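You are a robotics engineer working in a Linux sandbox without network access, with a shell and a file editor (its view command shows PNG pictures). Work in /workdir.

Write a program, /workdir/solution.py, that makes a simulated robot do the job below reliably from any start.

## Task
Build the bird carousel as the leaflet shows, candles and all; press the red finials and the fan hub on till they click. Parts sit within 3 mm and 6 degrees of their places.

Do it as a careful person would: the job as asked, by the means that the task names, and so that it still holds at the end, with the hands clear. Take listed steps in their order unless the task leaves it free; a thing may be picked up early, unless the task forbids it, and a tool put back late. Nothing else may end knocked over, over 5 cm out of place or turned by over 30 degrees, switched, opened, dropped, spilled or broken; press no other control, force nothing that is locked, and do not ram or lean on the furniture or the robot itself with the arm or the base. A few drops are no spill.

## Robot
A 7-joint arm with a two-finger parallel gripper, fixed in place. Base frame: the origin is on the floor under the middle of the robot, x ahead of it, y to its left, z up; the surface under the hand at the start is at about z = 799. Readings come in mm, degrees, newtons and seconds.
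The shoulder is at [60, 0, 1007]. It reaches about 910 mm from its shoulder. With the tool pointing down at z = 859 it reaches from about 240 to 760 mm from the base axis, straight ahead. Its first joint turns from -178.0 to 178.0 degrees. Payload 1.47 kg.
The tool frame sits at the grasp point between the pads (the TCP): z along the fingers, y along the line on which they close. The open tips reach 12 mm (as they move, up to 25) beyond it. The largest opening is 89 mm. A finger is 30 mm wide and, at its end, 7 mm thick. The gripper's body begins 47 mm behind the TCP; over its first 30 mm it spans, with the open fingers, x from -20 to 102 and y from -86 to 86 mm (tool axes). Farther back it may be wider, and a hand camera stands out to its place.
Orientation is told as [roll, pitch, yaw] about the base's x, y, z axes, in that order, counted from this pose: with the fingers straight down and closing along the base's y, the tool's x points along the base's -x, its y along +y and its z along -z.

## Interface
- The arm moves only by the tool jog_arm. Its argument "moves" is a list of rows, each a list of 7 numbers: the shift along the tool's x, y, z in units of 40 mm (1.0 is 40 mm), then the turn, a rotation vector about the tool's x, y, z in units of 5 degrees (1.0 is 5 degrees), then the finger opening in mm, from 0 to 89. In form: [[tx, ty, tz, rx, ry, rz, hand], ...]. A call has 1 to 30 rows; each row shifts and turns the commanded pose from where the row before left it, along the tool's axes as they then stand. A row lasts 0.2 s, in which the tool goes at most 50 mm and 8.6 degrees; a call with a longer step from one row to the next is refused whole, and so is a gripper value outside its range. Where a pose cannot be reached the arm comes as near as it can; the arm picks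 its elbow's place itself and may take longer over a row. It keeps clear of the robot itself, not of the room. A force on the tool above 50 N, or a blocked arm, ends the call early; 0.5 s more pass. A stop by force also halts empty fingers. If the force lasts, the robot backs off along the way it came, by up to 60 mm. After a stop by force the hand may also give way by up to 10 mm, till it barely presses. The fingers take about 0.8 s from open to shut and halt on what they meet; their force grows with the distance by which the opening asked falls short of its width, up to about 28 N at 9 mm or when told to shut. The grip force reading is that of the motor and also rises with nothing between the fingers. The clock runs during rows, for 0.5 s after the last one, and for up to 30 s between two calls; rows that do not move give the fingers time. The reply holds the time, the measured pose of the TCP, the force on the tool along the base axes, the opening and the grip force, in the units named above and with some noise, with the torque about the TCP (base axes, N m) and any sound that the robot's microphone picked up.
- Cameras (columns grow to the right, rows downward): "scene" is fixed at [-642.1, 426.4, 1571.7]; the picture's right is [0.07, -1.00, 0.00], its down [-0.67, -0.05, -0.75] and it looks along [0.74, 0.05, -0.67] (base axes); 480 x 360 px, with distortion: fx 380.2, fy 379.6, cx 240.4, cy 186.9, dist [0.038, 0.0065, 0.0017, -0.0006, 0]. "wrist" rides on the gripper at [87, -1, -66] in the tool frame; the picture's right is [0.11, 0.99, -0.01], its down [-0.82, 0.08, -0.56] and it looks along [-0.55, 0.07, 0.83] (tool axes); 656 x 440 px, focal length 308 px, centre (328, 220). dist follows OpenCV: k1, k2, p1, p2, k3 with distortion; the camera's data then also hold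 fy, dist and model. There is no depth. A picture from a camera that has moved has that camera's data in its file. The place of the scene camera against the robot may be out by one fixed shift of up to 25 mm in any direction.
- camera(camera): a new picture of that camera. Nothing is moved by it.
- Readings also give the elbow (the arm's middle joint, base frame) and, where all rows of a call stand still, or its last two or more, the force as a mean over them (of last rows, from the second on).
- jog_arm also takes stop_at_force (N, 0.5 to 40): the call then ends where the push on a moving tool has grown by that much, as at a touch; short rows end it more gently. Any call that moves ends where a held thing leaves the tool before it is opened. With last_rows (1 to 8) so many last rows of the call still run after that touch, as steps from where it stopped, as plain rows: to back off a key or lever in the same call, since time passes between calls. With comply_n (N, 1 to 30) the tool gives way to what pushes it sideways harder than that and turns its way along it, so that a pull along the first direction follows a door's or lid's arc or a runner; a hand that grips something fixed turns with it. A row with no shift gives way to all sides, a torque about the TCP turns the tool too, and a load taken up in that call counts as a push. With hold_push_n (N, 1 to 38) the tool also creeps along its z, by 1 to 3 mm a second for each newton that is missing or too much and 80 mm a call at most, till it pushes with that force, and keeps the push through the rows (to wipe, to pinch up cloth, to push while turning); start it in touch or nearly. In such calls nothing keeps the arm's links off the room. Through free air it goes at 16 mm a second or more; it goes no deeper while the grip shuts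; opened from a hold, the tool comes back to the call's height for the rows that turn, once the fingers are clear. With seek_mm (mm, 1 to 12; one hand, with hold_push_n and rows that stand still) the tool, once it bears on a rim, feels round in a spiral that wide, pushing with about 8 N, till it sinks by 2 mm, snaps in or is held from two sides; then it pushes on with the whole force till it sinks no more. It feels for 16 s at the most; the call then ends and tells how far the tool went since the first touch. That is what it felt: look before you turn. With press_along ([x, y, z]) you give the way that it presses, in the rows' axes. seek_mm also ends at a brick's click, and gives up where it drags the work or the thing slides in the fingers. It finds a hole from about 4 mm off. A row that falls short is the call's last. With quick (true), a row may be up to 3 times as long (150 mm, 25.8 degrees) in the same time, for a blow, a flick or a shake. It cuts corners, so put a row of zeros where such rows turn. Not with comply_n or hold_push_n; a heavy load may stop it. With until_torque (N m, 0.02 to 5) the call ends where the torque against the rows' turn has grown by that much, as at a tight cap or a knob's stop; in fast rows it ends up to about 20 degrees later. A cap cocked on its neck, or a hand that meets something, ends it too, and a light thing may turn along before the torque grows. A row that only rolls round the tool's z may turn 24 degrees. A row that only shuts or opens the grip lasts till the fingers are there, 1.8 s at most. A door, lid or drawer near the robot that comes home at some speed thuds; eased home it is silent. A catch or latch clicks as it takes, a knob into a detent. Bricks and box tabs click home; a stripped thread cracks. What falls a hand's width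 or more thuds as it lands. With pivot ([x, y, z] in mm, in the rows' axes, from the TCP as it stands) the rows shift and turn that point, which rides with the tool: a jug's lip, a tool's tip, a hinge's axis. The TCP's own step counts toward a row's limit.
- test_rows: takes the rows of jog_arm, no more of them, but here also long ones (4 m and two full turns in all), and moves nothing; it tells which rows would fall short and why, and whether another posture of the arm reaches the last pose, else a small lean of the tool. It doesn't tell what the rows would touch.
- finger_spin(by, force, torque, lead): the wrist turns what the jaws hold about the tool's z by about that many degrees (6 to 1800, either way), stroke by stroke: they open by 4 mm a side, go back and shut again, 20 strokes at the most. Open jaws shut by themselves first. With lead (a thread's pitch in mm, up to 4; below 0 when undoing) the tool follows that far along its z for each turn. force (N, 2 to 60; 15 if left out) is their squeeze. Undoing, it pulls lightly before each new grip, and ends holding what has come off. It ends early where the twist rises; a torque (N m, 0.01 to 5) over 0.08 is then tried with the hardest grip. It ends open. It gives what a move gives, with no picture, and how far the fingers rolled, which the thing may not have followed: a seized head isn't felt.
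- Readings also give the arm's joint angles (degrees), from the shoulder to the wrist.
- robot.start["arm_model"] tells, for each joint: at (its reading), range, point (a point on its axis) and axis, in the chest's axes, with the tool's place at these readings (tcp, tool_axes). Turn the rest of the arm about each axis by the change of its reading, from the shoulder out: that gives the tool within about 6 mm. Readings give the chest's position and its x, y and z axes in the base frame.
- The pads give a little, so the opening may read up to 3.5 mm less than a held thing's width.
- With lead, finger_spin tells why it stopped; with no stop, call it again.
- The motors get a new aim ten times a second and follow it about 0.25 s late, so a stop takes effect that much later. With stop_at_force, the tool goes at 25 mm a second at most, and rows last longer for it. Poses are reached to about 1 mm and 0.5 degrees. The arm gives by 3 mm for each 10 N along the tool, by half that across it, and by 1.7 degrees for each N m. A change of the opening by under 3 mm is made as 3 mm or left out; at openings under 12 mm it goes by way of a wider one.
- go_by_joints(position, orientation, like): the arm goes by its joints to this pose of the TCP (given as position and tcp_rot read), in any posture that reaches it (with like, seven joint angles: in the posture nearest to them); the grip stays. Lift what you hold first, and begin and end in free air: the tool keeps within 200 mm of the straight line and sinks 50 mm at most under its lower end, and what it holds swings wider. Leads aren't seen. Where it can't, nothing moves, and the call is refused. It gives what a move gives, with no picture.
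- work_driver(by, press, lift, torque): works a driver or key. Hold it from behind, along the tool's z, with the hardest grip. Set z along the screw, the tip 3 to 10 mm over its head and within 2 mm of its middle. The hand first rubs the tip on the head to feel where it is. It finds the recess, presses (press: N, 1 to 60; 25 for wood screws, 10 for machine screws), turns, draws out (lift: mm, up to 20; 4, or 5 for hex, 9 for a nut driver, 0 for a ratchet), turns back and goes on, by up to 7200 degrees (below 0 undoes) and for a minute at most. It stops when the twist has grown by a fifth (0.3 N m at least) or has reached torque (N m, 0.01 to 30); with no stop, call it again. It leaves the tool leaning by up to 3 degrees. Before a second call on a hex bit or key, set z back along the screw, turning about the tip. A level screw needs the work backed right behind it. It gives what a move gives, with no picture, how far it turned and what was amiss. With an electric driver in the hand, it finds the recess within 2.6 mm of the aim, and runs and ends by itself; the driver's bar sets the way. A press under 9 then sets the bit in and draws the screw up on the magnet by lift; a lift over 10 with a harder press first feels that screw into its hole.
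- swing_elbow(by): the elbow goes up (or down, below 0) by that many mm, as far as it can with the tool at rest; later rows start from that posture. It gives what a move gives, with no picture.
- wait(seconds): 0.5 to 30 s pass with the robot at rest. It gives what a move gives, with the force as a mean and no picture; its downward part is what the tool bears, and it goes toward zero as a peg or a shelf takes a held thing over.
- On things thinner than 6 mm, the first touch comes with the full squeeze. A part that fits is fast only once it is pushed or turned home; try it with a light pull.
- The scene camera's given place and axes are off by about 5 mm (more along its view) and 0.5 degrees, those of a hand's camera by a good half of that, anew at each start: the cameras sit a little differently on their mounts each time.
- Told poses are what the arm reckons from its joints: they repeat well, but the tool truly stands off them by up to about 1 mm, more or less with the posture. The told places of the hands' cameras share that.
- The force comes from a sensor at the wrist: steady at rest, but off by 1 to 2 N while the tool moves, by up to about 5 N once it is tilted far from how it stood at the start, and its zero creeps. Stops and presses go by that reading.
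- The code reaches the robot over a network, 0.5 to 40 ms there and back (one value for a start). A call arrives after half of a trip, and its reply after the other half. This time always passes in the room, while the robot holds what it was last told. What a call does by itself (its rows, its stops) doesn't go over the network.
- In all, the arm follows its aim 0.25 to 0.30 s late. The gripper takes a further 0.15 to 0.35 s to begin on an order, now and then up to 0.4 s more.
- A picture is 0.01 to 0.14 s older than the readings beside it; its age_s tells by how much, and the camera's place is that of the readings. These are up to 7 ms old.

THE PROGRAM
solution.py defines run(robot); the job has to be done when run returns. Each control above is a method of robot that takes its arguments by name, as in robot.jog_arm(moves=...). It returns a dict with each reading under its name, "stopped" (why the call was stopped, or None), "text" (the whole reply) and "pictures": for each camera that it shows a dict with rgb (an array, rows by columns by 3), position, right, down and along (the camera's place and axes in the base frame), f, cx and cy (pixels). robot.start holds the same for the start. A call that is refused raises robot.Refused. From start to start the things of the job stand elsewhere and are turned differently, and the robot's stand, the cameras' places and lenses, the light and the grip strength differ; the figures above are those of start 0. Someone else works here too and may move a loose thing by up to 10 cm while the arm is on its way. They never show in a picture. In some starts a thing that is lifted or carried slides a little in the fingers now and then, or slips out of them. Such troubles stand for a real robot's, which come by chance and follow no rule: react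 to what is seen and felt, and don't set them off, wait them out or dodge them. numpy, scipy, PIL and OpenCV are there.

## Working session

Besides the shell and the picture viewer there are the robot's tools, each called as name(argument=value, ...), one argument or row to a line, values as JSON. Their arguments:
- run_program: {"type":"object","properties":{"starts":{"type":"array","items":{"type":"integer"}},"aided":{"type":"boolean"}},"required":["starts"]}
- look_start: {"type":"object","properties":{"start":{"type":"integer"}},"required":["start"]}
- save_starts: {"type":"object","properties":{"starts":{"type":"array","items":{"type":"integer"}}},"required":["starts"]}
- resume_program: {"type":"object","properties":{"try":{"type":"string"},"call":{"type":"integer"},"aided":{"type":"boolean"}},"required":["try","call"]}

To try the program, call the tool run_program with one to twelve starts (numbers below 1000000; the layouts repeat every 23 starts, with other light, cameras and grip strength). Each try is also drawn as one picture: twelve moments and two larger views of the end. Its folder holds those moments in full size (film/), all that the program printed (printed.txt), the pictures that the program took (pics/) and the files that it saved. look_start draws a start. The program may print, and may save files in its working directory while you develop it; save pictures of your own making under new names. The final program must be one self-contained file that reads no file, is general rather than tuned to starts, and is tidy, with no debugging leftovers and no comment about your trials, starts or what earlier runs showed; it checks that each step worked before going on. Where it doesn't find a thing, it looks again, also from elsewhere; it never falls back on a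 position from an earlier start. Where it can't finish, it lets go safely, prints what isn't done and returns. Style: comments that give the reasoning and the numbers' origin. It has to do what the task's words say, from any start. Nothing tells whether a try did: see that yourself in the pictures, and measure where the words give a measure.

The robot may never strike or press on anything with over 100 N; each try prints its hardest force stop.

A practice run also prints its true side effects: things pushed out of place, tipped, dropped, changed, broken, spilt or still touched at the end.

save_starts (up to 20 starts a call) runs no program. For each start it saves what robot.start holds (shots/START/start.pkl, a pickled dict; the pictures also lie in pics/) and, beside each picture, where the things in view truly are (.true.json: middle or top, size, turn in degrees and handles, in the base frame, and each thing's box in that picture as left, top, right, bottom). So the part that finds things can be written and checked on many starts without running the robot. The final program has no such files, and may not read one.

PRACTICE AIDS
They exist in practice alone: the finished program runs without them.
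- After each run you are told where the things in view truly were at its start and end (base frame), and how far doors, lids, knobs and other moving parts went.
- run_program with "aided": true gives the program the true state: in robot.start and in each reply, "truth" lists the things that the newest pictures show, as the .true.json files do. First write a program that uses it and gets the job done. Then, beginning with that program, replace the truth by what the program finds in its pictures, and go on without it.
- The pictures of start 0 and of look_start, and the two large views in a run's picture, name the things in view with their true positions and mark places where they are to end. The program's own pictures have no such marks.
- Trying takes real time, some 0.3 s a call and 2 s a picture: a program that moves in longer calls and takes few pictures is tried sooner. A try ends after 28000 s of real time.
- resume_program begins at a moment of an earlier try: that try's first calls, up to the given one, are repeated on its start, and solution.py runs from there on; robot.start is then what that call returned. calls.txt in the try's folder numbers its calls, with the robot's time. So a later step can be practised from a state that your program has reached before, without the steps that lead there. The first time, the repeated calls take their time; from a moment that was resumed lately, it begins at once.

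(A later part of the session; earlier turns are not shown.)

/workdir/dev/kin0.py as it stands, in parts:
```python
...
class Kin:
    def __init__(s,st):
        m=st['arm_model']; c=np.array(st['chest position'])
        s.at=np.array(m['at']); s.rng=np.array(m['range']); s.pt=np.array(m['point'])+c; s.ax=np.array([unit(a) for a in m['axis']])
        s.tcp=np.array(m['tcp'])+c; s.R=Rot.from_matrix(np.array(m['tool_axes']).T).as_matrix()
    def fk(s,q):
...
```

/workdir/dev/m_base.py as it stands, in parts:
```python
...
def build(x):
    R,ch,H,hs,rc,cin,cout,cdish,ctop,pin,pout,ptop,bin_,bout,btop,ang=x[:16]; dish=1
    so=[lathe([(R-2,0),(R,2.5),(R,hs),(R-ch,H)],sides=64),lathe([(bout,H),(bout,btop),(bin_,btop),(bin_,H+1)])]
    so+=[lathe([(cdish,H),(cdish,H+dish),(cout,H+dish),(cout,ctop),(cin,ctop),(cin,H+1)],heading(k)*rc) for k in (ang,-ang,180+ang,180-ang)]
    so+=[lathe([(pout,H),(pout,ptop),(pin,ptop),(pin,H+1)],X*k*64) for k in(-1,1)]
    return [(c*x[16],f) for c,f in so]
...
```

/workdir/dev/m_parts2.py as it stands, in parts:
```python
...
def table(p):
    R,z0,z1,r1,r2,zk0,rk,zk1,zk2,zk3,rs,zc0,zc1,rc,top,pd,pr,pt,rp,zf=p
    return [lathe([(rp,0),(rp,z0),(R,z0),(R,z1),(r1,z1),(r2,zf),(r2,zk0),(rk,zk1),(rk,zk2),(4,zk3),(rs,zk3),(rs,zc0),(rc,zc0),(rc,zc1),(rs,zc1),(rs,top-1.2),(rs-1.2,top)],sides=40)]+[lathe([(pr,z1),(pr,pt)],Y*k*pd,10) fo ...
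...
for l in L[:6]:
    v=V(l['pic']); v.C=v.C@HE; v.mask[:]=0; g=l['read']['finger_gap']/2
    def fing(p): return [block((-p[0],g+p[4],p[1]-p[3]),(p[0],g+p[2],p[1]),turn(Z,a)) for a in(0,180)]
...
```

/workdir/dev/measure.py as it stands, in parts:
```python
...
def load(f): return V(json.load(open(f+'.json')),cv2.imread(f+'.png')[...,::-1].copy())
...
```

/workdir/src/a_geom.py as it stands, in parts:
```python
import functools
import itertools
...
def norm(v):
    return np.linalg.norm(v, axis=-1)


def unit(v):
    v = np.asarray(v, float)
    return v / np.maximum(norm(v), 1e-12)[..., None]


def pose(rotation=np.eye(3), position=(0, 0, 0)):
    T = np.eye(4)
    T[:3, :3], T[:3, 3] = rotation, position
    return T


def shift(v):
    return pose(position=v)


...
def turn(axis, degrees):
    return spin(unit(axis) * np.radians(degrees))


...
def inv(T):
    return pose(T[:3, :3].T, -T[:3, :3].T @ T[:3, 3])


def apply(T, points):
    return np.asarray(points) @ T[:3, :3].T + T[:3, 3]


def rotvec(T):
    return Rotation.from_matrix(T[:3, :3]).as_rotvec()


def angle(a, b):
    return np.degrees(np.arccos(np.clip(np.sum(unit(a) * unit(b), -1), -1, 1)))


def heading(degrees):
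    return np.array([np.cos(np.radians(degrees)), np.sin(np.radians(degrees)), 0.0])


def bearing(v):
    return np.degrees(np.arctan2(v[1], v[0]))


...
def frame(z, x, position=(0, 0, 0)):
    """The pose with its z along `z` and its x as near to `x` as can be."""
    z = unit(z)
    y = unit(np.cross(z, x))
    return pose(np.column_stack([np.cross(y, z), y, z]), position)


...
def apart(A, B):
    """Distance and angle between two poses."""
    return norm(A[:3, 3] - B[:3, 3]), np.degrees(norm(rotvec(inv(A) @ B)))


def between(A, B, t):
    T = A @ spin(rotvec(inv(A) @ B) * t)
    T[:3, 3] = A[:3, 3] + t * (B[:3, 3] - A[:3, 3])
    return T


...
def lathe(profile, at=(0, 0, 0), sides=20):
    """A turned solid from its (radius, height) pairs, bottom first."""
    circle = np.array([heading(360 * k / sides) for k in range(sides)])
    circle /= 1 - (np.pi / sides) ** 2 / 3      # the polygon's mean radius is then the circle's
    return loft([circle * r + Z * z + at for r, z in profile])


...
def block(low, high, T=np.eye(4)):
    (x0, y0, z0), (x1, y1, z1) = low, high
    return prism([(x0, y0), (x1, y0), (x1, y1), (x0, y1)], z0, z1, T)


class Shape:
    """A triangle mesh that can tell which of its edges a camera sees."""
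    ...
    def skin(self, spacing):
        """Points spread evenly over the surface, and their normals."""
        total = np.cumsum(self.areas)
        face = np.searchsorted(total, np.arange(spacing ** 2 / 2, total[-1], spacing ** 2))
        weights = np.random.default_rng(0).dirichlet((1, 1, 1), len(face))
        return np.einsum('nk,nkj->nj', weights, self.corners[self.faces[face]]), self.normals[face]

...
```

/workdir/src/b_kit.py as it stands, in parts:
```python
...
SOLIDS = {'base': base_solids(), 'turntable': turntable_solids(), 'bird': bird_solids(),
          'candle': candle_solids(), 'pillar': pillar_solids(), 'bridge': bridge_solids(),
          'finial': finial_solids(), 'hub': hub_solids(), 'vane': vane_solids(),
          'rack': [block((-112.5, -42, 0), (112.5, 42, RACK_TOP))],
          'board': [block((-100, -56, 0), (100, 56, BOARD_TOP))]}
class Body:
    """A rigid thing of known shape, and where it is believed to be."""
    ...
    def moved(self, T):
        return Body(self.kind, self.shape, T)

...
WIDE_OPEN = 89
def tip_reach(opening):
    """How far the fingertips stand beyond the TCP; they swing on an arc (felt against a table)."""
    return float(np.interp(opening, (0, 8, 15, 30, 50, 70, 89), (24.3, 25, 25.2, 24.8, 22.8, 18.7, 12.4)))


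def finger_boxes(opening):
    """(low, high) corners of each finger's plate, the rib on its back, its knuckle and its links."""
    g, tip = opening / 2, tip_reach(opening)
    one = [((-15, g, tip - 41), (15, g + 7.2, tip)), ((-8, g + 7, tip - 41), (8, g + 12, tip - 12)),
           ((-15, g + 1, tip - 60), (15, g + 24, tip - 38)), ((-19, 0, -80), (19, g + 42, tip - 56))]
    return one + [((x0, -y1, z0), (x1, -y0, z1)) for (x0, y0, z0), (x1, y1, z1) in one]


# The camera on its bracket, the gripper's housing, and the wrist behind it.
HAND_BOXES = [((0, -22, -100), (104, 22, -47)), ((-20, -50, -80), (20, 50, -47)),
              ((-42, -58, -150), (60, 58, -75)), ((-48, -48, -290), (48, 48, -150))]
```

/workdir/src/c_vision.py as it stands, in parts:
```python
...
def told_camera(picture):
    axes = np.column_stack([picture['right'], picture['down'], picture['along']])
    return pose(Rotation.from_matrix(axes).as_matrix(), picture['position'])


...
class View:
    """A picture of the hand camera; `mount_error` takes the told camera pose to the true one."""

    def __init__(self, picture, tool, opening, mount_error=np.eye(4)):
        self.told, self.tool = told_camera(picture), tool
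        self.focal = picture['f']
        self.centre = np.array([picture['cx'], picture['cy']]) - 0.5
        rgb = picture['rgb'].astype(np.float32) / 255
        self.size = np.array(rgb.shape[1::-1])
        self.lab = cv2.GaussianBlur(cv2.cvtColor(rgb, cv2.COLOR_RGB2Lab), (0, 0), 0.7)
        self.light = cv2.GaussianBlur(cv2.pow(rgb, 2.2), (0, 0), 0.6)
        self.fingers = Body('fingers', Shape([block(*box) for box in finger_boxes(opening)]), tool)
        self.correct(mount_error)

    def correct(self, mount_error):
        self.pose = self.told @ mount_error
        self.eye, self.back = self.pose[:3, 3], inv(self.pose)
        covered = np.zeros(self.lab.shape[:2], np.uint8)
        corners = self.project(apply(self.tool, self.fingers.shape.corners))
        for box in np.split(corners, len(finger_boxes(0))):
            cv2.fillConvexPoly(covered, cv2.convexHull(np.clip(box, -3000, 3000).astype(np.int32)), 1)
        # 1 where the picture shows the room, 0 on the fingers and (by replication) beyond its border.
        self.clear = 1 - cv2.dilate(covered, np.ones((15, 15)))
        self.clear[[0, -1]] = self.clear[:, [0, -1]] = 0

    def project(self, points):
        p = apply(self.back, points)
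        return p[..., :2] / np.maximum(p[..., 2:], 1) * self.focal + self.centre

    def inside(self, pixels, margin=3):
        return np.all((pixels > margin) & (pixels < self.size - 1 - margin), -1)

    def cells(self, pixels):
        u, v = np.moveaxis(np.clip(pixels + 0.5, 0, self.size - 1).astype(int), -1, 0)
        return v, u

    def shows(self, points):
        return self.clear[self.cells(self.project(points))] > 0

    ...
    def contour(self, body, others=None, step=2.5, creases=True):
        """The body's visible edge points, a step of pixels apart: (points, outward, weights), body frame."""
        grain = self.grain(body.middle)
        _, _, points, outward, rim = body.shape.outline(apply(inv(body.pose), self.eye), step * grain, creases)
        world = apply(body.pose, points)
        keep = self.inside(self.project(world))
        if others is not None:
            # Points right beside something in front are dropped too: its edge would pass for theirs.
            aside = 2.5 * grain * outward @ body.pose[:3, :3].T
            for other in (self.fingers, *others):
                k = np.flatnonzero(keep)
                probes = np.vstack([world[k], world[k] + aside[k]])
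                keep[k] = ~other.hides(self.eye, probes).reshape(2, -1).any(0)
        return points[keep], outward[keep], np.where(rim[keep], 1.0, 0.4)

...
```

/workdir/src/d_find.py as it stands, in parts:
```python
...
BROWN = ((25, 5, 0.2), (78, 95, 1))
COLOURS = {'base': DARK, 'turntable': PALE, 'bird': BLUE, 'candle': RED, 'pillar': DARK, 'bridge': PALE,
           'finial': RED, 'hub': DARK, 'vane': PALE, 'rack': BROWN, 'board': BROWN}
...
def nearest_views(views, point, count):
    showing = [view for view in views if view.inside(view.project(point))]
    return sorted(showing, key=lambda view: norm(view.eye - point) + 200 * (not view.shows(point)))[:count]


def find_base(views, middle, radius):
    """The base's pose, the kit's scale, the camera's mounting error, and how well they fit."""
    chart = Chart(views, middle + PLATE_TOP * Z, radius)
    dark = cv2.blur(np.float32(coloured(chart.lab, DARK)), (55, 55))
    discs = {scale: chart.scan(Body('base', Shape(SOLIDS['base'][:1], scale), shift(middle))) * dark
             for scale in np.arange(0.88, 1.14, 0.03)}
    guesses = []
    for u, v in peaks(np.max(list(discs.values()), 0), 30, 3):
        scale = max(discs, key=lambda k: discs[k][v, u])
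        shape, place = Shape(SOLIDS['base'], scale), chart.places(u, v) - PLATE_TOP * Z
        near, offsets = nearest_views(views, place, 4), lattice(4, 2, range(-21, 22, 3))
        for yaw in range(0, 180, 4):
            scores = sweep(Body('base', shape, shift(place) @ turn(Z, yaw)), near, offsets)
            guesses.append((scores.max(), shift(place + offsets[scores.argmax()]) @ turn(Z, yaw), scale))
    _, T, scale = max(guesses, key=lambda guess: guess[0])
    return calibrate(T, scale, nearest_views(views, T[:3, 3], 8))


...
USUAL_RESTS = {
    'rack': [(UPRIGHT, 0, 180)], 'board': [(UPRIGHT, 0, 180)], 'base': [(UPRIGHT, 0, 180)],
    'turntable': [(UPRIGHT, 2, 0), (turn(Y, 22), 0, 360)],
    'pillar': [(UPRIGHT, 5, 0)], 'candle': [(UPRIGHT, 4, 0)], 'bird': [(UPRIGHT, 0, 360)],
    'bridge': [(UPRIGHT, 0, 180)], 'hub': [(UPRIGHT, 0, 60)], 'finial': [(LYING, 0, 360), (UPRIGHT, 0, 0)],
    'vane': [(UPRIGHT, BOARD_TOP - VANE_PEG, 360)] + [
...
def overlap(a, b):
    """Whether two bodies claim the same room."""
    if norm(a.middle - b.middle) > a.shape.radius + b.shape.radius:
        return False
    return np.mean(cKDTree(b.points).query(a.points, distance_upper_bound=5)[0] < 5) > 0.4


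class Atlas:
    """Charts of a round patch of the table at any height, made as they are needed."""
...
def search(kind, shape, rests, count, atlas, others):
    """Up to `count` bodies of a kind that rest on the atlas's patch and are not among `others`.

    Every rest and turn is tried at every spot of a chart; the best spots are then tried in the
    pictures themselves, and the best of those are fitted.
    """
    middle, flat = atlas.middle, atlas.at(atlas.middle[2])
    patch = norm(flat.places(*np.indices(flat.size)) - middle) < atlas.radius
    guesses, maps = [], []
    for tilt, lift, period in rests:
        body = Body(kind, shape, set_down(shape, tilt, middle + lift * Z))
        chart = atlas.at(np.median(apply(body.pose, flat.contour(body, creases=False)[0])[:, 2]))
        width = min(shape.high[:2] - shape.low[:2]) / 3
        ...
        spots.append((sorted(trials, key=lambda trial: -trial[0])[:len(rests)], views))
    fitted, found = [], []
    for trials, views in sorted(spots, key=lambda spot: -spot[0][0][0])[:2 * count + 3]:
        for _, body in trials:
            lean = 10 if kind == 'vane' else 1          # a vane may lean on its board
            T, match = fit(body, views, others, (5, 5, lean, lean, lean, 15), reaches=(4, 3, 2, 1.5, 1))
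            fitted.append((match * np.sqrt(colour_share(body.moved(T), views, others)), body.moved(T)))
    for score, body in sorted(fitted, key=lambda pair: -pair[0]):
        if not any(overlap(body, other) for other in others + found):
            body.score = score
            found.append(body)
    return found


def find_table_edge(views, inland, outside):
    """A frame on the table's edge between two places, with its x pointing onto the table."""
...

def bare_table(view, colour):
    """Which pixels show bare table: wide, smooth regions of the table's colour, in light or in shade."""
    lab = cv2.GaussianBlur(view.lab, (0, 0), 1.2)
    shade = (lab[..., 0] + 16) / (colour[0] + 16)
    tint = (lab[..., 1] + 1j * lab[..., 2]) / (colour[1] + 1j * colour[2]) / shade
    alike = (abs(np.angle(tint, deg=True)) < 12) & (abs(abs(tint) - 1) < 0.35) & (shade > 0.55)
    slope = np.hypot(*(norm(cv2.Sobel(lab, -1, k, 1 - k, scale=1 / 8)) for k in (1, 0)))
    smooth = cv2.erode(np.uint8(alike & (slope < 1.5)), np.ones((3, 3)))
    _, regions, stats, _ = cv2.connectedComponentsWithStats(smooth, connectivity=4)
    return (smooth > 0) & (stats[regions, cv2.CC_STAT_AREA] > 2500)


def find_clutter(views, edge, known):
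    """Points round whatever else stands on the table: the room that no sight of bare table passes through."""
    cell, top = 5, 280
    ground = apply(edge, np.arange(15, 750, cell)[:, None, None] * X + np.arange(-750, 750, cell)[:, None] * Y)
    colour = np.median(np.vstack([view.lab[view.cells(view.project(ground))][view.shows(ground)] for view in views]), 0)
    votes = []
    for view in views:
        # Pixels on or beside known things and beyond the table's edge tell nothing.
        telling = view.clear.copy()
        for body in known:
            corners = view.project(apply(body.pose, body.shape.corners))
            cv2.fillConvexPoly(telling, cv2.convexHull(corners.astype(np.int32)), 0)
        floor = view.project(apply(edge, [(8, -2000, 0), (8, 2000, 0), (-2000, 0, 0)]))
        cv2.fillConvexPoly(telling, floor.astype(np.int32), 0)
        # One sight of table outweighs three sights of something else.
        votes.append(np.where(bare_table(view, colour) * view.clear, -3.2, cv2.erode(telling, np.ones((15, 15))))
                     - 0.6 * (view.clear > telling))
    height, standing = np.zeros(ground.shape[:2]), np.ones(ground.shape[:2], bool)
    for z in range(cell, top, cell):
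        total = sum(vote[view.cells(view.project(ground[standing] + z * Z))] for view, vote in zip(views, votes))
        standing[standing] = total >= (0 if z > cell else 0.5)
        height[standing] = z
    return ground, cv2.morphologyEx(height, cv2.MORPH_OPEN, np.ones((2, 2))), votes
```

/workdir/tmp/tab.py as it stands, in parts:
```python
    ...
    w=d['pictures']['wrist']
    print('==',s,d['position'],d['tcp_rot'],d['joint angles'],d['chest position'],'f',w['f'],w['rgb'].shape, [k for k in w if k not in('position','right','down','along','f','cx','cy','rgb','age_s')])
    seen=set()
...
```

```bash
cd /workdir && cat > src/e_arm.py <<'E'


# ---------------------------------------------------------------------------------------------
# The arm
# ---------------------------------------------------------------------------------------------

FINGERS_DOWN = np.diag([-1.0, 1, -1])           # the tool's axes at roll, pitch and yaw 0


class Trouble(Exception):
    """A step did not work out; the caller looks again and decides how to go on."""


class Kinematics:
    """The arm's own model, for judging poses before going there."""

    def __init__(self, start):
        model, chest = start['arm_model'], pose(np.transpose(start['chest axes']), start['chest position'])
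        self.zero, self.limits = np.array(model['at']), np.transpose(model['range'])
        self.points, self.axes = apply(chest, model['point']), unit(model['axis'] @ chest[:3, :3].T)
        self.crosses = np.cross(np.eye(3), self.axes[:, None])
        self.tool = chest @ frame(model['tool_axes'][2], model['tool_axes'][0], model['tcp'])
        self.shoulder = self.points[0]

    def forward(self, joints):
        """For rows of joint angles: the tool poses, a point on each joint's axis, and the axes."""
        turned = np.radians(joints - self.zero)[..., None, None]
        chain = np.tile(np.eye(4), (len(joints), 7, 1, 1))
        chain[..., :3, :3] += np.sin(turned) * self.crosses + (1 - np.cos(turned)) * (self.crosses @ self.crosses)
        chain[..., :3, 3] = self.points - (chain[..., :3, :3] @ self.points[..., None])[..., 0]
        for j in range(1, 7):
            chain[:, j] = chain[:, j - 1] @ chain[:, j]
        points, axes = ((chain[..., :3, :3] @ v[..., None])[..., 0] for v in (self.points, self.axes))
        return chain[:, 6] @ self.tool, points + chain[..., :3, 3], axes

    def solve(self, tools, seeds):
        """Joint angles for each tool pose, and whether they reach it. The third joint keeps its seed."""
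        tools, joints = np.asarray(tools), np.zeros((len(tools), 7)) + seeds
        for _ in range(30):
            now, points, axes = self.forward(joints)
            # Lengths are scaled by 300 mm, about one link, to weigh as much as radians.
            error = np.c_[(tools - now)[:, :3, 3] / 300,
                          Rotation.from_matrix(tools[:, :3, :3] @ now[:, :3, :3].swapaxes(1, 2)).as_rotvec()]
            J = np.concatenate([np.cross(axes, now[:, None, :3, 3] - points) / 300, axes], 2)
            J[:, 2] = 0
            step = np.degrees(J @ np.linalg.solve(J.swapaxes(1, 2) @ J + 1e-3 * np.eye(6), error[..., None]))[..., 0]
            step *= 25 / np.maximum(np.abs(step).max(1, keepdims=True), 25)
            before, joints = joints, np.clip(joints + step, self.limits[0] + 6, self.limits[1] - 6)
            if np.abs(joints - before).max() < 0.05:
                break
        return joints, norm(error) < 0.004

    def strain(self, joints):
        """A cost for coming near a joint's limit, a straight elbow or a straight wrist."""
        spare = np.minimum(joints - self.limits[0], self.limits[1] - joints)
        near = np.concatenate([spare / 25, joints[..., 3:4] / 40, np.abs(joints[..., 5:6]) / 20], -1)
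        return 4 * np.sum(np.clip(1 - near, 0, 1) ** 2, -1) + np.clip(np.abs(joints[..., 4]) - 90, 0, 90) / 90

    def follow(self, tools):
        """The easiest posture that reaches each of a few nearby poses: (cost, joints for each)."""
        facing = bearing(apply(tools[0], -250 * Z) - self.shoulder)
        seeds = [(facing, 0, 0, 100, 0, 70, roll) for roll in (-115, 0, 115)]
        firsts, reached = self.solve([tools[0]] * 3, seeds)
        best = np.inf, None
        for first in np.unique(firsts[reached].round(), axis=0):
            joints, reached = self.solve(tools, first)
            if reached.all() and np.abs(joints - first).max() < 70 and self.strain(joints).max() < best[0]:
                best = self.strain(joints).max(), joints
        return best


class Arm:
    """The robot's controls, in terms of poses."""

    def __init__(self, robot):
        self.robot, self.opening, self.clicks = robot, WIDE_OPEN, 0
        self.note(robot.start)
        self.mount = inv(self.tool) @ told_camera(self.picture())

    def note(self, reply):
        rotation = Rotation.from_euler('xyz', reply['tcp_rot'], degrees=True).as_matrix() @ FINGERS_DOWN
        self.tool, self.joints = pose(rotation, reply['position']), np.array(reply['joint angles'])
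        self.force, self.gap = np.array(reply['ft_force']), reply['finger_gap']
        self.clicks += 'click' in reply['text']
        return reply['stopped']

    def picture(self):
        return self.robot.camera(camera='wrist')['pictures']['wrist']

    def jog(self, *path, step=30, rest=0, **options):
        """Move in straight lines through the poses, `step` mm a row. Returns why it stopped, if it did."""
        rows, here = [], self.tool
        for there in path:
            distance, degrees = apart(here, there)
            count = 1 + int(max(distance / step, degrees / 6))
            marks = [between(here, there, t) for t in np.linspace(0, 1, count + 1)]
            for row in (inv(a) @ b for a, b in zip(marks, marks[1:])):
                rows.append(np.r_[row[:3, 3] / 40, np.degrees(rotvec(row)) / 5, self.opening].tolist())
            here = there
        rows += [[0] * 6 + [self.opening]] * rest
        for k in range(0, len(rows), 30):
            stopped = self.note(self.robot.jog_arm(moves=rows[k:k + 30], **options))
            if stopped:
                return stopped
        return None

    def move(self, *path, **options):
        """Like jog, where nothing should be in the way."""
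        stopped = self.jog(*path, **options)
        # Rows count from the commanded pose, which differs from the measured one after a push.
        if not stopped and max(apart(self.tool, path[-1])) > 1.5:
            stopped = self.jog(path[-1], **options)
        if stopped or max(apart(self.tool, path[-1])) > 2:
            raise Trouble(stopped or 'the arm fell short of a pose')

    def swing_to(self, tool, joints):
        angles = Rotation.from_matrix(tool[:3, :3] @ FINGERS_DOWN).as_euler('xyz', degrees=True)
        try:
            stopped = self.note(self.robot.go_by_joints(position=tool[:3, 3].tolist(), orientation=angles.tolist(),
                                                        like=joints.tolist()))
        except self.robot.Refused as refusal:
            stopped = str(refusal)
        if stopped:
            raise Trouble(stopped)

    def grip(self, opening):
        self.opening = float(np.clip(opening, 0, WIDE_OPEN))
        return self.jog(rest=3)
E
python3 - <<'E'
p='/workdir/src/b_kit.py'; s=open(p).read()
a=s.index("def finger_boxes")
s=s[:a]+'''def finger_boxes(opening):
    """(low, high) corners of one finger's plate, the rib on its back, its knuckle and its links."""
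    g, tip = opening / 2, tip_reach(opening)
    return [((-15, g, tip - 41), (15, g + 7.2, tip)), ((-8, g + 7, tip - 41), (8, g + 12, tip - 12)),
            ((-15, g + 1, tip - 60), (15, g + 24, tip - 38)), ((-19, 0, -80), (19, g + 42, tip - 56))]


# The camera on its bracket, the gripper's housing, and the wrist behind it.
HAND_BOXES = [((0, -24, -100), (108, 24, -47)), ((-20, -50, -80), (20, 50, -47)),
              ((-42, -58, -150), (60, 58, -75)), ((-48, -48, -290), (48, 48, -150))]
'''
open(p,'w').write(s)
p='/workdir/src/c_vision.py'; s=open(p).read()
s=s.replace('''    def __init__(self, picture, tool, opening, mount_error=np.eye(4)):''','''    def __init__(self, picture, tool, opening, mount_error=np.eye(4), held=None):''')
s=s.replace('''        self.fingers = Body('fingers', Shape([block(*box) for box in finger_boxes(opening)]), tool)
''','''        self.fingers = [block(*box, turn(Z, side)) for box in finger_boxes(opening) for side in (0, 180)]
        self.in_front = [Body('fingers', Shape(self.fingers), tool)] + ([held] if held else [])
''')
s=s.replace('''        corners = self.project(apply(self.tool, self.fingers.shape.corners))
        for box in np.split(corners, len(finger_boxes(0))):
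            cv2.fillConvexPoly(covered, cv2.convexHull(np.clip(box, -3000, 3000).astype(np.int32)), 1)
''','''        for corners, _ in self.fingers:
            self.paint(covered, apply(self.tool, corners), 1)
''')
s=s.replace('''    def inside(self, pixels''','''    def paint(self, image, points, value):
        corners = np.clip(self.project(points), -5000, 5000).astype(np.int32)
        cv2.fillConvexPoly(image, cv2.convexHull(corners), value)

    def inside(self, pixels''')
s=s.replace("for other in (self.fingers, *others):","for other in (*self.in_front, *others):")
open(p,'w').write(s)

p='/workdir/src/d_find.py'; s=open(p).read()
a=s.index("def bare_table")
s=s[:a]+'''def bare_table(view, colour):
    """Which pixels show bare table: wide, smooth regions of the table's colour, in light or in shade."""
    lab = cv2.GaussianBlur(view.lab, (0, 0), 1.2)
    shade = (lab[..., 0] + 16) / (colour[0] + 16)
    tint = (lab[..., 1] + 1j * lab[..., 2]) / (colour[1] + 1j * colour[2]) / shade
    leeway = np.where(view.light[..., 0] > 0.93, 1.7, 1)       # overexposed red bends the colour
    alike = (abs(np.angle(tint, deg=True)) < 12 * leeway) & (abs(abs(tint) - 1) < 0.35 * leeway) & (shade > 0.5)
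    slope = np.hypot(*(norm(cv2.Sobel(lab, -1, k, 1 - k, scale=1 / 8)) for k in (1, 0)))
    smooth = cv2.erode(np.uint8(alike & (slope < 1.8)), np.ones((3, 3)))
    _, regions, stats, _ = cv2.connectedComponentsWithStats(smooth, connectivity=4)
    return (smooth * view.clear > 0) & (stats[regions, cv2.CC_STAT_AREA] > 2500)


def find_clutter(views, edge, known):
    """Points round whatever else stands on the table: the room that no sight of bare table passes through."""
    cell, top = 5, 280          # the leaflet's stand, the tallest thing about, is 250 mm high
    ground = apply(edge, np.arange(15, 750, cell)[:, None, None] * X + np.arange(-750, 750, cell)[:, None] * Y)
    colour = np.median(np.vstack([view.lab[view.cells(view.project(ground))][view.shows(ground)] for view in views]), 0)
    votes = []
    for view in views:
        telling = view.clear.copy()
        for body in known:
            view.paint(telling, apply(body.pose, body.shape.corners), 0)
        view.paint(telling, apply(edge, [(8, -2000, 0), (8, 2000, 0), (-2000, 0, 0)]), 0)
        # A sight of table outweighs three of something unknown; known things and the floor count a
        # little against clutter, and the shadows beside them not at all.
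        votes.append(np.where(bare_table(view, colour), -3.2, cv2.erode(telling, np.ones((17, 17))))
                     - 0.6 * (view.clear > telling))
    solid = np.zeros((*ground.shape[:2], top // cell), bool)
    standing = np.ones(ground.shape[:2], bool)
    for k in range(1, top // cell):
        total = sum(vote[view.cells(view.project(ground[standing] + k * cell * Z))] for view, vote in zip(views, votes))
        standing[standing] = total >= (0 if k > 1 else 0.5)
        solid[..., k] = ndimage.binary_opening(standing, np.ones((2, 2)))
    # Grain and stains give low specks; real things reach 20 mm somewhere.
    solid = ndimage.binary_propagation(solid & (np.arange(top // cell) * cell >= 20), mask=solid)
    i, j, k = np.nonzero(solid & ~ndimage.binary_erosion(solid))
    return ground[i, j] + np.outer(k * cell, Z)
'''
open(p,'w').write(s)
E
cat > src/f_plan.py <<'E'


# ---------------------------------------------------------------------------------------------
# Planning: which grasp, and which way, leave the hand enough room
# ---------------------------------------------------------------------------------------------

Grasp = collections.namedtuple('Grasp', 'pose width cost')      # the tool's pose in the part's frame
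Visit = collections.namedtuple('Visit', 'cost choice tool opening stops joints')

# Where a part may be pinched: (point, closing axis, width, how far the tips should reach past it, cost).
PINCHES = {
    'turntable': [(145.5 * Z, Y, 5.9, 5, 0), (74 * Z, Y, 14.8, 10, 0.5)],
    'bird': [(X + 23 * Z, Y, 16.8, 9, 0)],
    'candle': [(42 * Z, Y, 12.8, 12, 0)],
    'pillar': [(96 * Z, Y, 15.8, 16, 0)],
    'bridge': [(24 * X + 6 * Z, Y, 22, 4, 0), (38 * X + 6 * Z, Y, 22, 4, 1)],
    'finial': [(10 * Z, Y, 18.6, 7, 0)],
    'hub': [(10 * Z, Y, 48, 7, 0)],
    'vane': [(15.5 * X + 7 * Z, Y, 9.7, 5, 0)]}
# The turns about its z that leave a part the same to the fingers.
ROUND = range(0, 360, 15)
SAME_TO_HOLD = {'bird': (0, 180), 'bridge': (0, 180), 'vane': (0,)}

# Clearances at which the hand's boxes (plate, rib, knuckle, links, camera, housing, housing, wrist)
# and a carried part are comfortable. The farther from the tips, the less exactly they are known.
COMFORT = np.array([3.5, 4, 7, 9, 12, 14, 20, 25, 12])
BACK_OFF = 65           # the hand looks at a part from this far behind the grasp


def grasps_for(shape, pinches, scale):
    """Every way of laying the pads over the pinch points that keeps the rest of the hand off the part."""
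    grasps = []
    for point, axis, width, depth, cost in pinches:
        for side, pitch, deep, along in itertools.product((1, -1), range(0, 360, 15), (depth, depth / 2, 0), (0, -7, 7)):
            z = apply(turn(axis, pitch), np.cross(axis, X if axis[0] == 0 else Y))
            T = frame(z, np.cross(side * axis, z), point * scale) @ shift((along, 0, deep - tip_reach(width * scale)))
            if Room(shape.points, -np.inf).spare(T, width * scale + 1.2) > 0.1:
                grasps.append(Grasp(T, width * scale, cost + 2.5 * (1 - deep / depth) ** 2 + abs(along) / 20))
    return grasps


class Room:
    """The table and a cloud of points that the hand must keep clear of."""

    def __init__(self, points, table):
        self.points, self.table = points, table

    def near(self, point, radius):
        return Room(self.points[norm(self.points - point) < radius], self.table)

    def spare(self, tool, opening, load=None):
        """The hand's least clearance as a share of what is comfortable; `load` is a box in the tool frame."""
        low, high = np.array(finger_boxes(opening) + HAND_BOXES + ([load] if load else []), np.float32).swapaxes(0, 1)
        gaps = apply(tool, (low + high) / 2)[:, 2] - (high - low) / 2 @ np.abs(tool[2, :3]) - self.table
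        if gaps.min() > 0:
            x, y, z = np.float32(apply(inv(tool), self.points).T)
            y = np.abs(y)       # the hand is the same on both sides

            def outside(a, b):
                return np.max([a[0] - x, x - b[0], a[1] - y, y - b[1], a[2] - z, z - b[2]], 0)

            close = outside(low.min(0), high.max(0)) < 45
            x, y, z = x[close], y[close], z[close]
            gaps = np.minimum(gaps, outside(low.T[..., None], high.T[..., None]).min(1, initial=np.inf))
        return np.min(gaps / COMFORT[:len(gaps)])

    def tightness(self, tools, opening):
        """A cost for the tightest of these poses; infinite if the hand would touch something."""
        least = 1.5
        for tool in tools:
            least = min(least, self.spare(tool, opening))
            if least < 0.2:
                return np.inf
        return 1.2 * (1 / least - 1 / 1.5)

    def clears_arm(self, links):
        """Whether the forearm and the wrist (at most 55 mm from their centre lines) stay clear."""
        spine = np.vstack([*np.linspace(links[:, 3], links[:, 4], 8), links[:, 6]])
        high = self.points[self.points[:, 2] > spine[:, 2].min() - 70]
        return spine[:, 2].min() > self.table + 75 and not np.any(cKDTree(spine).query(high)[0] < 70)


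def lean_cost(tool):
    lean = angle(tool[:3, 2], -Z)
    return (lean / 50) ** 2 if lean < 72 else np.inf


class Planner:
    def __init__(self, kinematics, room):
        self.kinematics, self.room = kinematics, room

    def visit(self, tools, openings, rise, limit=np.inf):
        """The best of the (cost, choice, tool pose) to go down to, or None.

        The hand must be able to come and go both along its fingers and straight up by `rise`.
        """
        ranked = []
        for cost, choice, tool in tools:
            cost += lean_cost(tool)
            if cost >= limit:
                continue
            room = self.room.near(apply(tool, -150 * Z), 330)
            way = [tool @ shift(-back * Z) for back in (0, 15, 35, BACK_OFF)]
            tight = room.tightness(way + [shift(up * Z) @ tool for up in (20, 45, rise)], openings[0])
            if cost + tight < limit:
                # Wider jaws forgive more, so take the widest that costs little room.
                opening = max(o for o in openings if o == openings[0] or room.tightness(way, o) < tight + 0.3)
                ranked.append(Visit(cost + tight + 0.3 * (opening == openings[0]), choice, tool, opening, None, None))
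        best = None
        for option in sorted(ranked, key=lambda visit: visit.cost):
            if option.cost >= limit:
                break
            stops = [option.tool, option.tool @ shift(-BACK_OFF * Z), shift(rise * Z) @ option.tool]
            strain, joints = self.kinematics.follow(stops)
            if option.cost + strain < limit and self.room.clears_arm(self.kinematics.forward(joints)[1]):
                best = option._replace(cost=option.cost + strain, stops=stops, joints=joints)
                limit = best.cost - 0.2
        return best

    def pair(self, grasps, takes, gives, rises):
        """The best (grasp, visit to take the part, visit to leave it), or None.

        `takes` and `gives` turn a grasp into lists of (cost, choice, tool pose).
        """
        ranked = []
        for grasp in grasps:
            ends = takes(grasp), gives(grasp)
            floors = [min((cost + lean_cost(tool) for cost, _, tool in end), default=np.inf) for end in ends]
            ranked.append((grasp.cost + sum(floors), floors[0], grasp, *ends))
        best, limit = None, 25
        for floor, take_floor, grasp, take, give in sorted(ranked, key=lambda entry: entry[0]):
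            if floor >= limit:
                break
            give = self.visit(give, grasp.width + np.array([4, 8]), rises[1], limit - grasp.cost - take_floor)
            take = give and self.visit(take, grasp.width + np.array([5, 10, 18]), rises[0], limit - grasp.cost - give.cost)
            if take:
                best, limit = (grasp, take, give), 0.85 * (grasp.cost + take.cost + give.cost) - 0.2
        return best

    def raised(self, tool, joints, level):
        """The pose above `tool` at the given height, drawn towards the robot if need be, and its joints."""
        inward = unit((self.kinematics.shoulder - tool[:3, 3]) * (1, 1, 0))
        up = max(level - tool[2, 3], 0)
        tools = [shift(up * (Z + pull * inward)) @ tool for pull in (0, 0.3, 0.6, 1, -0.5)]
        solved, reached = self.kinematics.solve(tools, joints)
        strain = np.where(reached, self.kinematics.strain(solved), np.inf) + np.arange(5)
        return (tools[strain.argmin()], solved[strain.argmin()]) if reached.any() else (tool, joints)

    def route(self, start, end, opening, load):
        """The lowest clear way between two (tool, joints): straight up, across by the joints, straight down."""
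        high = Room(self.room.points + 25 * Z, self.room.table + 25)
        for level in self.room.table + np.arange(100, 501, 40):
            (first, a), (last, b) = self.raised(*start, level), self.raised(*end, level)
            joints = np.linspace(a, b, 3 + int(np.max(np.abs(b - a) / (2, 2, 3, 2, 5, 5, 10))))
            tools, links, _ = self.kinematics.forward(joints)
            ramps = [between(start[0], first, t) for t in (0.4, 0.7)] + [between(end[0], last, t) for t in (0.2, 0.4, 0.7)]
            if (all(high.spare(tool, opening, load) > 1.2 for tool in tools) and self.room.clears_arm(links)
                    and all(self.room.spare(tool, opening) > 0.15 for tool in ramps)):
                # go_by_joints refuses a way that strays far from the straight line, so long arcs are split.
                pieces = 1 + int(max(abs(b[0] - a[0]) / 75, (min(first[2, 3], last[2, 3]) - tools[:, 2, 3].min()) / 40))
                marks = np.linspace(0, len(joints) - 1, pieces + 1).astype(int)[1:-1]
                return first, [(tools[k], joints[k]) for k in marks] + [(last, b)]
        raise Trouble('there is no clear way for the arm')
E
cat > dev/t_plan0.py <<'E'
exec(open('/workdir/dev/common.py').read())
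for k in PINCHES:
    t0=time.time(); g=grasps_for(Shape(SOLIDS[k],.93),PINCHES[k],.93); print(k,len(g),len(Shape(SOLIDS[k]).points),time.time()-t0)
K=Kinematics(pickle.load(open('shots/0/start.pkl','rb')))
t0=time.time(); T=pose(FINGERS_DOWN,[400,300,850]); print(K.follow([T,shift(60*Z)@T]),time.time()-t0)
E
python3 dev/t_plan0.py
```

```text
Traceback (most recent call last):
  File "/workdir/dev/t_plan0.py", line 1, in <module>
    exec(open('/workdir/dev/common.py').read())
    ~~~~^^^^^^^^^^^^^^^^^^^^^^^^^^^^^^^^^^^^^^^
  File "<string>", line 4, in <module>
  File "/workdir/src/f_plan.py", line 7, in <module>
    Grasp = collections.namedtuple('Grasp', 'pose width cost')      # the tool's pose in the part's frame
            ^^^^^^^^^^^
NameError: name 'collections' is not defined. Did you forget to import 'collections'?
```

```bash
cd /workdir && sed -i 's/^import functools/import collections\nimport functools/' src/a_geom.py && sed -i "s/SAME_TO_HOLD = {'bird': (0, 180),/SAME_TO_HOLD = {'bird': (0,),/" src/f_plan.py && cat > src/g_bench.py <<'E'


# ---------------------------------------------------------------------------------------------
# The bench: what is where, and moving about and looking without touching anything
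# ---------------------------------------------------------------------------------------------

PARTS = {'turntable': 1, 'bird': 2, 'candle': 4, 'pillar': 2, 'bridge': 1, 'finial': 2, 'hub': 1, 'vane': 6}
TOLD_TABLE = 799        # from the robot's description; the true height is within 10 mm of it
RECOGNISED = 0.42       # real parts match on 45 to 90 % of their contour, look-alikes on under 40 %
# (radius, bearing) from the shoulder of overlapping views from above, covering the arm's side of the table.
SURVEY = [(400, b) for b in (-5, 20, 45, 70, 95)] + [(600, b) for b in (85, 66, 47, 28, 9, -10)] + [(520, -26)]


class Bench:
    def __init__(self, robot):
        self.arm, self.kinematics = Arm(robot), Kinematics(robot.start)
        self.mount_error, self.table, self.scale = np.eye(4), TOLD_TABLE, 1.0
        self.shapes, self.bodies, self.built, self.clutter = {}, [], [], np.zeros((0, 3))
        self.base = self.edge = self.held = self.hold = None        # hold: the held part's pose in the tool frame
        self.overview = []
        self.column = self.kinematics.shoulder + Shape([lathe([(65, -250), (65, 60)])]).skin(15)[0]

    def all_of(self, kind):
        return [body for body in self.bodies if body.kind == kind]

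    def besides(self, *parts):
        return [body for body in self.bodies if body not in (*parts, self.held)]

    def on_table(self, point):
        return np.array([point[0], point[1], self.table])

    def planner(self, *ignored):
        points = [self.clutter, self.column] + [body.points for body in self.besides(*ignored)]
        return Planner(self.kinematics, Room(np.vstack(points), self.table))

    def look(self):
        picture = self.arm.picture()
        tool = told_camera(picture) @ inv(self.arm.mount)
        return View(picture, tool, self.arm.gap, self.mount_error, self.held and self.held.moved(tool @ self.hold))

    def aiming(self, target, distance, side, lean):
        """The tool pose that centres a target, with the camera on the given side (a bearing) of the hand.

        At a `lean` of 0 the fingers point straight down, at 33 the camera does.
        """
        T = turn(Z, side + 180) @ pose(FINGERS_DOWN) @ turn(Y, lean) @ pose(self.arm.mount[:3, :3])
        return shift(target - distance * T[:3, 2]) @ T @ inv(self.arm.mount)

    def load(self):
        """The box round the held part, in the tool frame."""
        if self.held is None:
            return None
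        corners = apply(self.hold, self.held.shape.corners)
        corners = np.vstack([corners, corners * (1, -1, 1)])
        return corners.min(0), corners.max(0)

    def travel(self, tool, joints):
        arm = self.arm
        first, stops = self.planner().route((arm.tool, arm.joints), (tool, joints), max(arm.opening, arm.gap), self.load())
        if apart(arm.tool, first)[0] > 2:
            arm.move(first)
        for stop in stops:
            arm.swing_to(*stop)
        arm.move(tool, rest=1)

    def look_at(self, target, distance, sides, leans):
        """A picture from the handiest of the given directions that leaves room, or None."""
        planner, options = self.planner(), []
        for side, lean in itertools.product(sides, leans):
            tool = self.aiming(target, distance, side, lean)
            if planner.room.spare(tool, self.arm.opening, self.load()) > 1.5:
                strain, joints = self.kinematics.follow([tool])
                if strain < 1.5:
                    options.append((strain + np.abs(joints[0] - self.arm.joints).max() / 100, tool, joints[0]))
        if not options:
            return None
        self.travel(*min(options, key=lambda option: option[0])[1:])
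        return self.look()

    def overlook(self):
        """Picture the whole table from 400 mm up, where the fingers clear all that stands on it."""
        arm, foot = self.arm, self.on_table(self.kinematics.shoulder)
        arm.move(self.planner().raised(arm.tool, arm.joints, self.table + 330)[0])
        arm.opening, self.overview = WIDE_OPEN, []
        for radius, side in SURVEY:
            tool = frame(-Z, heading(side + 90), foot + radius * heading(side) + 400 * Z) @ turn(Z, 180) @ inv(arm.mount)
            if not self.overview:
                arm.swing_to(tool, self.kinematics.follow([tool])[1][0])
            arm.move(tool, step=45, rest=1)
            self.overview.append(self.look())
        return self.atlas()

    def atlas(self):
        return Atlas(self.overview, self.on_table(self.kinematics.shoulder) + 380 * heading(40), 600)

    def calibrate(self, T, scale, views):
        T, self.scale, self.mount_error, match = calibrate(T, scale, views)
        if match < 0.3:
            raise Trouble('the base was not found')
        self.table = T[2, 3]
        self.shapes = {kind: Shape(solids, self.scale) for kind, solids in SOLIDS.items()}
        self.base = Body('base', self.shapes['base'], T)
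        self.bodies, self.built = [self.base], [self.base]
        for view in self.overview + views:
            view.correct(self.mount_error)
        self.edge = find_table_edge(self.overview, T[:3, 3], self.on_table(self.kinematics.shoulder))

    def survey(self):
        """Find the base, calibrate the camera on it, then find the parts and the clutter."""
        atlas = self.overlook()
        T, scale = find_base(self.overview, atlas.middle, 400)
        views = nearest_views(self.overview, T[:3, 3], 6)
        self.calibrate(T, scale, views)
        # The camera's place on the hand shows only when the hand turns and leans about a fixed thing.
        self.clutter = find_clutter(self.overview, self.edge, self.bodies)
        self.add_found(('turntable', 'candle', 'pillar'))
        facing, views = bearing(T[:3, 3] - self.kinematics.shoulder), views[:3]
        for side, lean in ((-130, 0), (-85, -15), (-45, 15), (0, -20), (45, 15), (85, -15), (130, 0)):
            for distance in (185, 230, 280):
                view = self.look_at(self.base.middle, distance, [facing + side], (lean,))
                if view:
                    views.append(view)
                    break
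        self.calibrate(self.base.pose, self.scale, views)
        self.add_found((*PARTS, 'rack', 'board'))
        self.clutter = find_clutter(self.overview, self.edge, self.bodies)

    def add_found(self, kinds):
        whole = self.atlas()
        for kind in kinds:
            # Planks and furniture look much like the boards, so these are sought round what stands in them.
            lead = {'pillar': 'candle', 'rack': 'candle', 'board': 'vane'}.get(kind)
            places = [body.pose[:3, 3] for body in self.all_of(lead) if body.pose[2, 2] > 0.99]
            atlas = Atlas(self.overview, self.on_table(np.mean(places, 0)), 110) if places else whole
            self.bodies += search(kind, self.shapes[kind], USUAL_RESTS[kind], PARTS.get(kind, 1), atlas, self.bodies)
E
python3 - <<'E'
p='/workdir/src/d_find.py'; s=open(p).read()
s=s.replace('''"""The base's pose, the kit's scale, the camera's mounting error, and how well they fit."""''','''"""A first guess at the base's pose and the kit's scale."""''')
s=s.replace('''    _, T, scale = max(guesses, key=lambda guess: guess[0])
    return calibrate(T, scale, nearest_views(views, T[:3, 3], 8))
''','''    return max(guesses, key=lambda guess: guess[0])[1:]
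''')
s=s.replace('''        if not any(overlap(body, other) for other in others + found):
            body.score = score
            found.append(body)
    return found
''','''        if score > RECOGNISED and not any(overlap(body, other) for other in others + found):
            body.score = score
            found.append(body)
    return found[:count]
''')
open(p,'w').write(s)
E
cat > dev/hooks.py <<'E'


# ======================= DEV HOOKS =======================
import pickle as _pk, time as _time, traceback as _tb, builtins as _bi
np.set_printoptions(suppress=True, precision=2, linewidth=200)
cv2.setNumThreads(1)
_LOG = open('log.txt', 'w'); _T0 = _time.time(); _N = [0, 0.0]
def print(*a, **k): _bi.print('[%d %.0fs]' % tuple(_N), *a, file=_LOG, flush=True)
def _p(T): return '%s z%s yaw %.1f' % (T[:3, 3], T[:3, 2].round(3), bearing(T[:3, 0]))
class _Robot:
    def __init__(s, r): s.r = r; s.start = r.start; s.Refused = r.Refused; s.calls = []; s.truth = None
    def __getattr__(s, name):
        def f(**k):
            _N[0] += 1
            try: d = getattr(s.r, name)(**k)
            except s.r.Refused as e: print('REFUSED', name, e); raise
            _N[1] = d.get('time', _N[1]); s.truth = d.get('truth', s.truth)
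            s.calls.append((_N[0], name, k, {x: y for x, y in d.items() if x != 'pictures'}))
            extra = [l for l in d.get('text', '').split('\n') if l and l.split(':')[0] not in ('time', 'position', 'tcp_rot', 'ft_force', 'mean force', 'torque', 'finger_gap', 'finger_force', 'joint angles', 'elbow', 'chest position', 'chest axes', "joints allow a turn about the tool's z of") and 'changed by as much' not in l]
            if extra and name != 'camera': print('   TEXT', name, ' | '.join(extra)[:300])
            return d
        return f
def _state(b): return dict(scale=b.scale, err=b.mount_error, table=b.table, edge=b.edge, clutter=b.clutter, mount=b.arm.mount, bodies=[(x.kind, x.pose, x in b.built) for x in b.bodies])
_cal = calibrate
def calibrate(*a):
    r = _cal(*a); print('calibrate', len(a[2]), _p(r[0]), 'scale %.4f' % r[1], r[2][:3, 3], np.degrees(rotvec(r[2])), 'match %.2f' % r[3]); return r
E
cat > dev/build.sh <<'E'
#!/bin/bash
# usage: build.sh [extra dev files...]   (none = final)
cd /workdir; cat src/*.py "$@" > solution.py; python3 -m py_compile solution.py; wc -l solution.py
E
chmod +x dev/build.sh
cat > dev/x_survey.py <<'E'
def run(robot):
    r=_Robot(robot); b=Bench(r)
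    try:
        b.survey()
        print([(x.kind,round(getattr(x,'score',0),2)) for x in b.bodies], len(b.bodies))
    except Exception: print(_tb.format_exc())
    print('real',_time.time()-_T0,'cpu',_time.process_time())
    _pk.dump(_state(b),open('state0.pkl','wb')); _pk.dump(r.calls,open('calls.pkl','wb'))
E
dev/build.sh dev/hooks.py dev/x_survey.py; python3 dev/t_plan0.py; python3 - <<'E'
exec(open('/workdir/dev/common.py').read())
v,_=survey(4); print(v[0].told, frame(-Z, heading(-5 + 90)) @ turn(Z, 180))
d=pickle.load(open('shots/0/start.pkl','rb'))
class R: start=d; camera=lambda s,**k:d
b=Bench(R()); T=b.aiming(np.array([400,0,800.]),200,0,33); print(T@b.arm.mount)
E
```

```text
1273 solution.py
turntable 330 3026 0.2597630023956299
bird 432 509 0.09111714363098145
candle 432 421 0.08585715293884277
pillar 338 1116 0.10822033882141113
bridge 666 1597 0.22086739540100098
finial 432 318 0.08316349983215332
hub 432 1082 0.10619282722473145
vane 236 823 0.09365415573120117
(np.float64(0.0), array([[  41.46,    6.55,    0.  ,  129.97,    0.01,   43.48, -138.57],
       [  41.46,    0.78,    0.  ,  125.88,    0.01,   53.33, -138.57]])) 0.010963201522827148
[[  -0.09   -1.     -0.    458.4 ]
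 [  -1.      0.09   -0.    -34.4 ]
 [   0.      0.     -1.   1200.  ]
 [   0.      0.      0.      1.  ]] [[-0.09 -1.    0.    0.  ]
 [-1.    0.09  0.    0.  ]
 [ 0.    0.   -1.    0.  ]
 [ 0.    0.    0.    1.  ]]
[[  0.09  -1.    -0.01 402.48]
 [ -0.99  -0.08  -0.07  13.68]
 [  0.07   0.02  -1.   999.52]
 [  0.     0.     0.     1.  ]]
```

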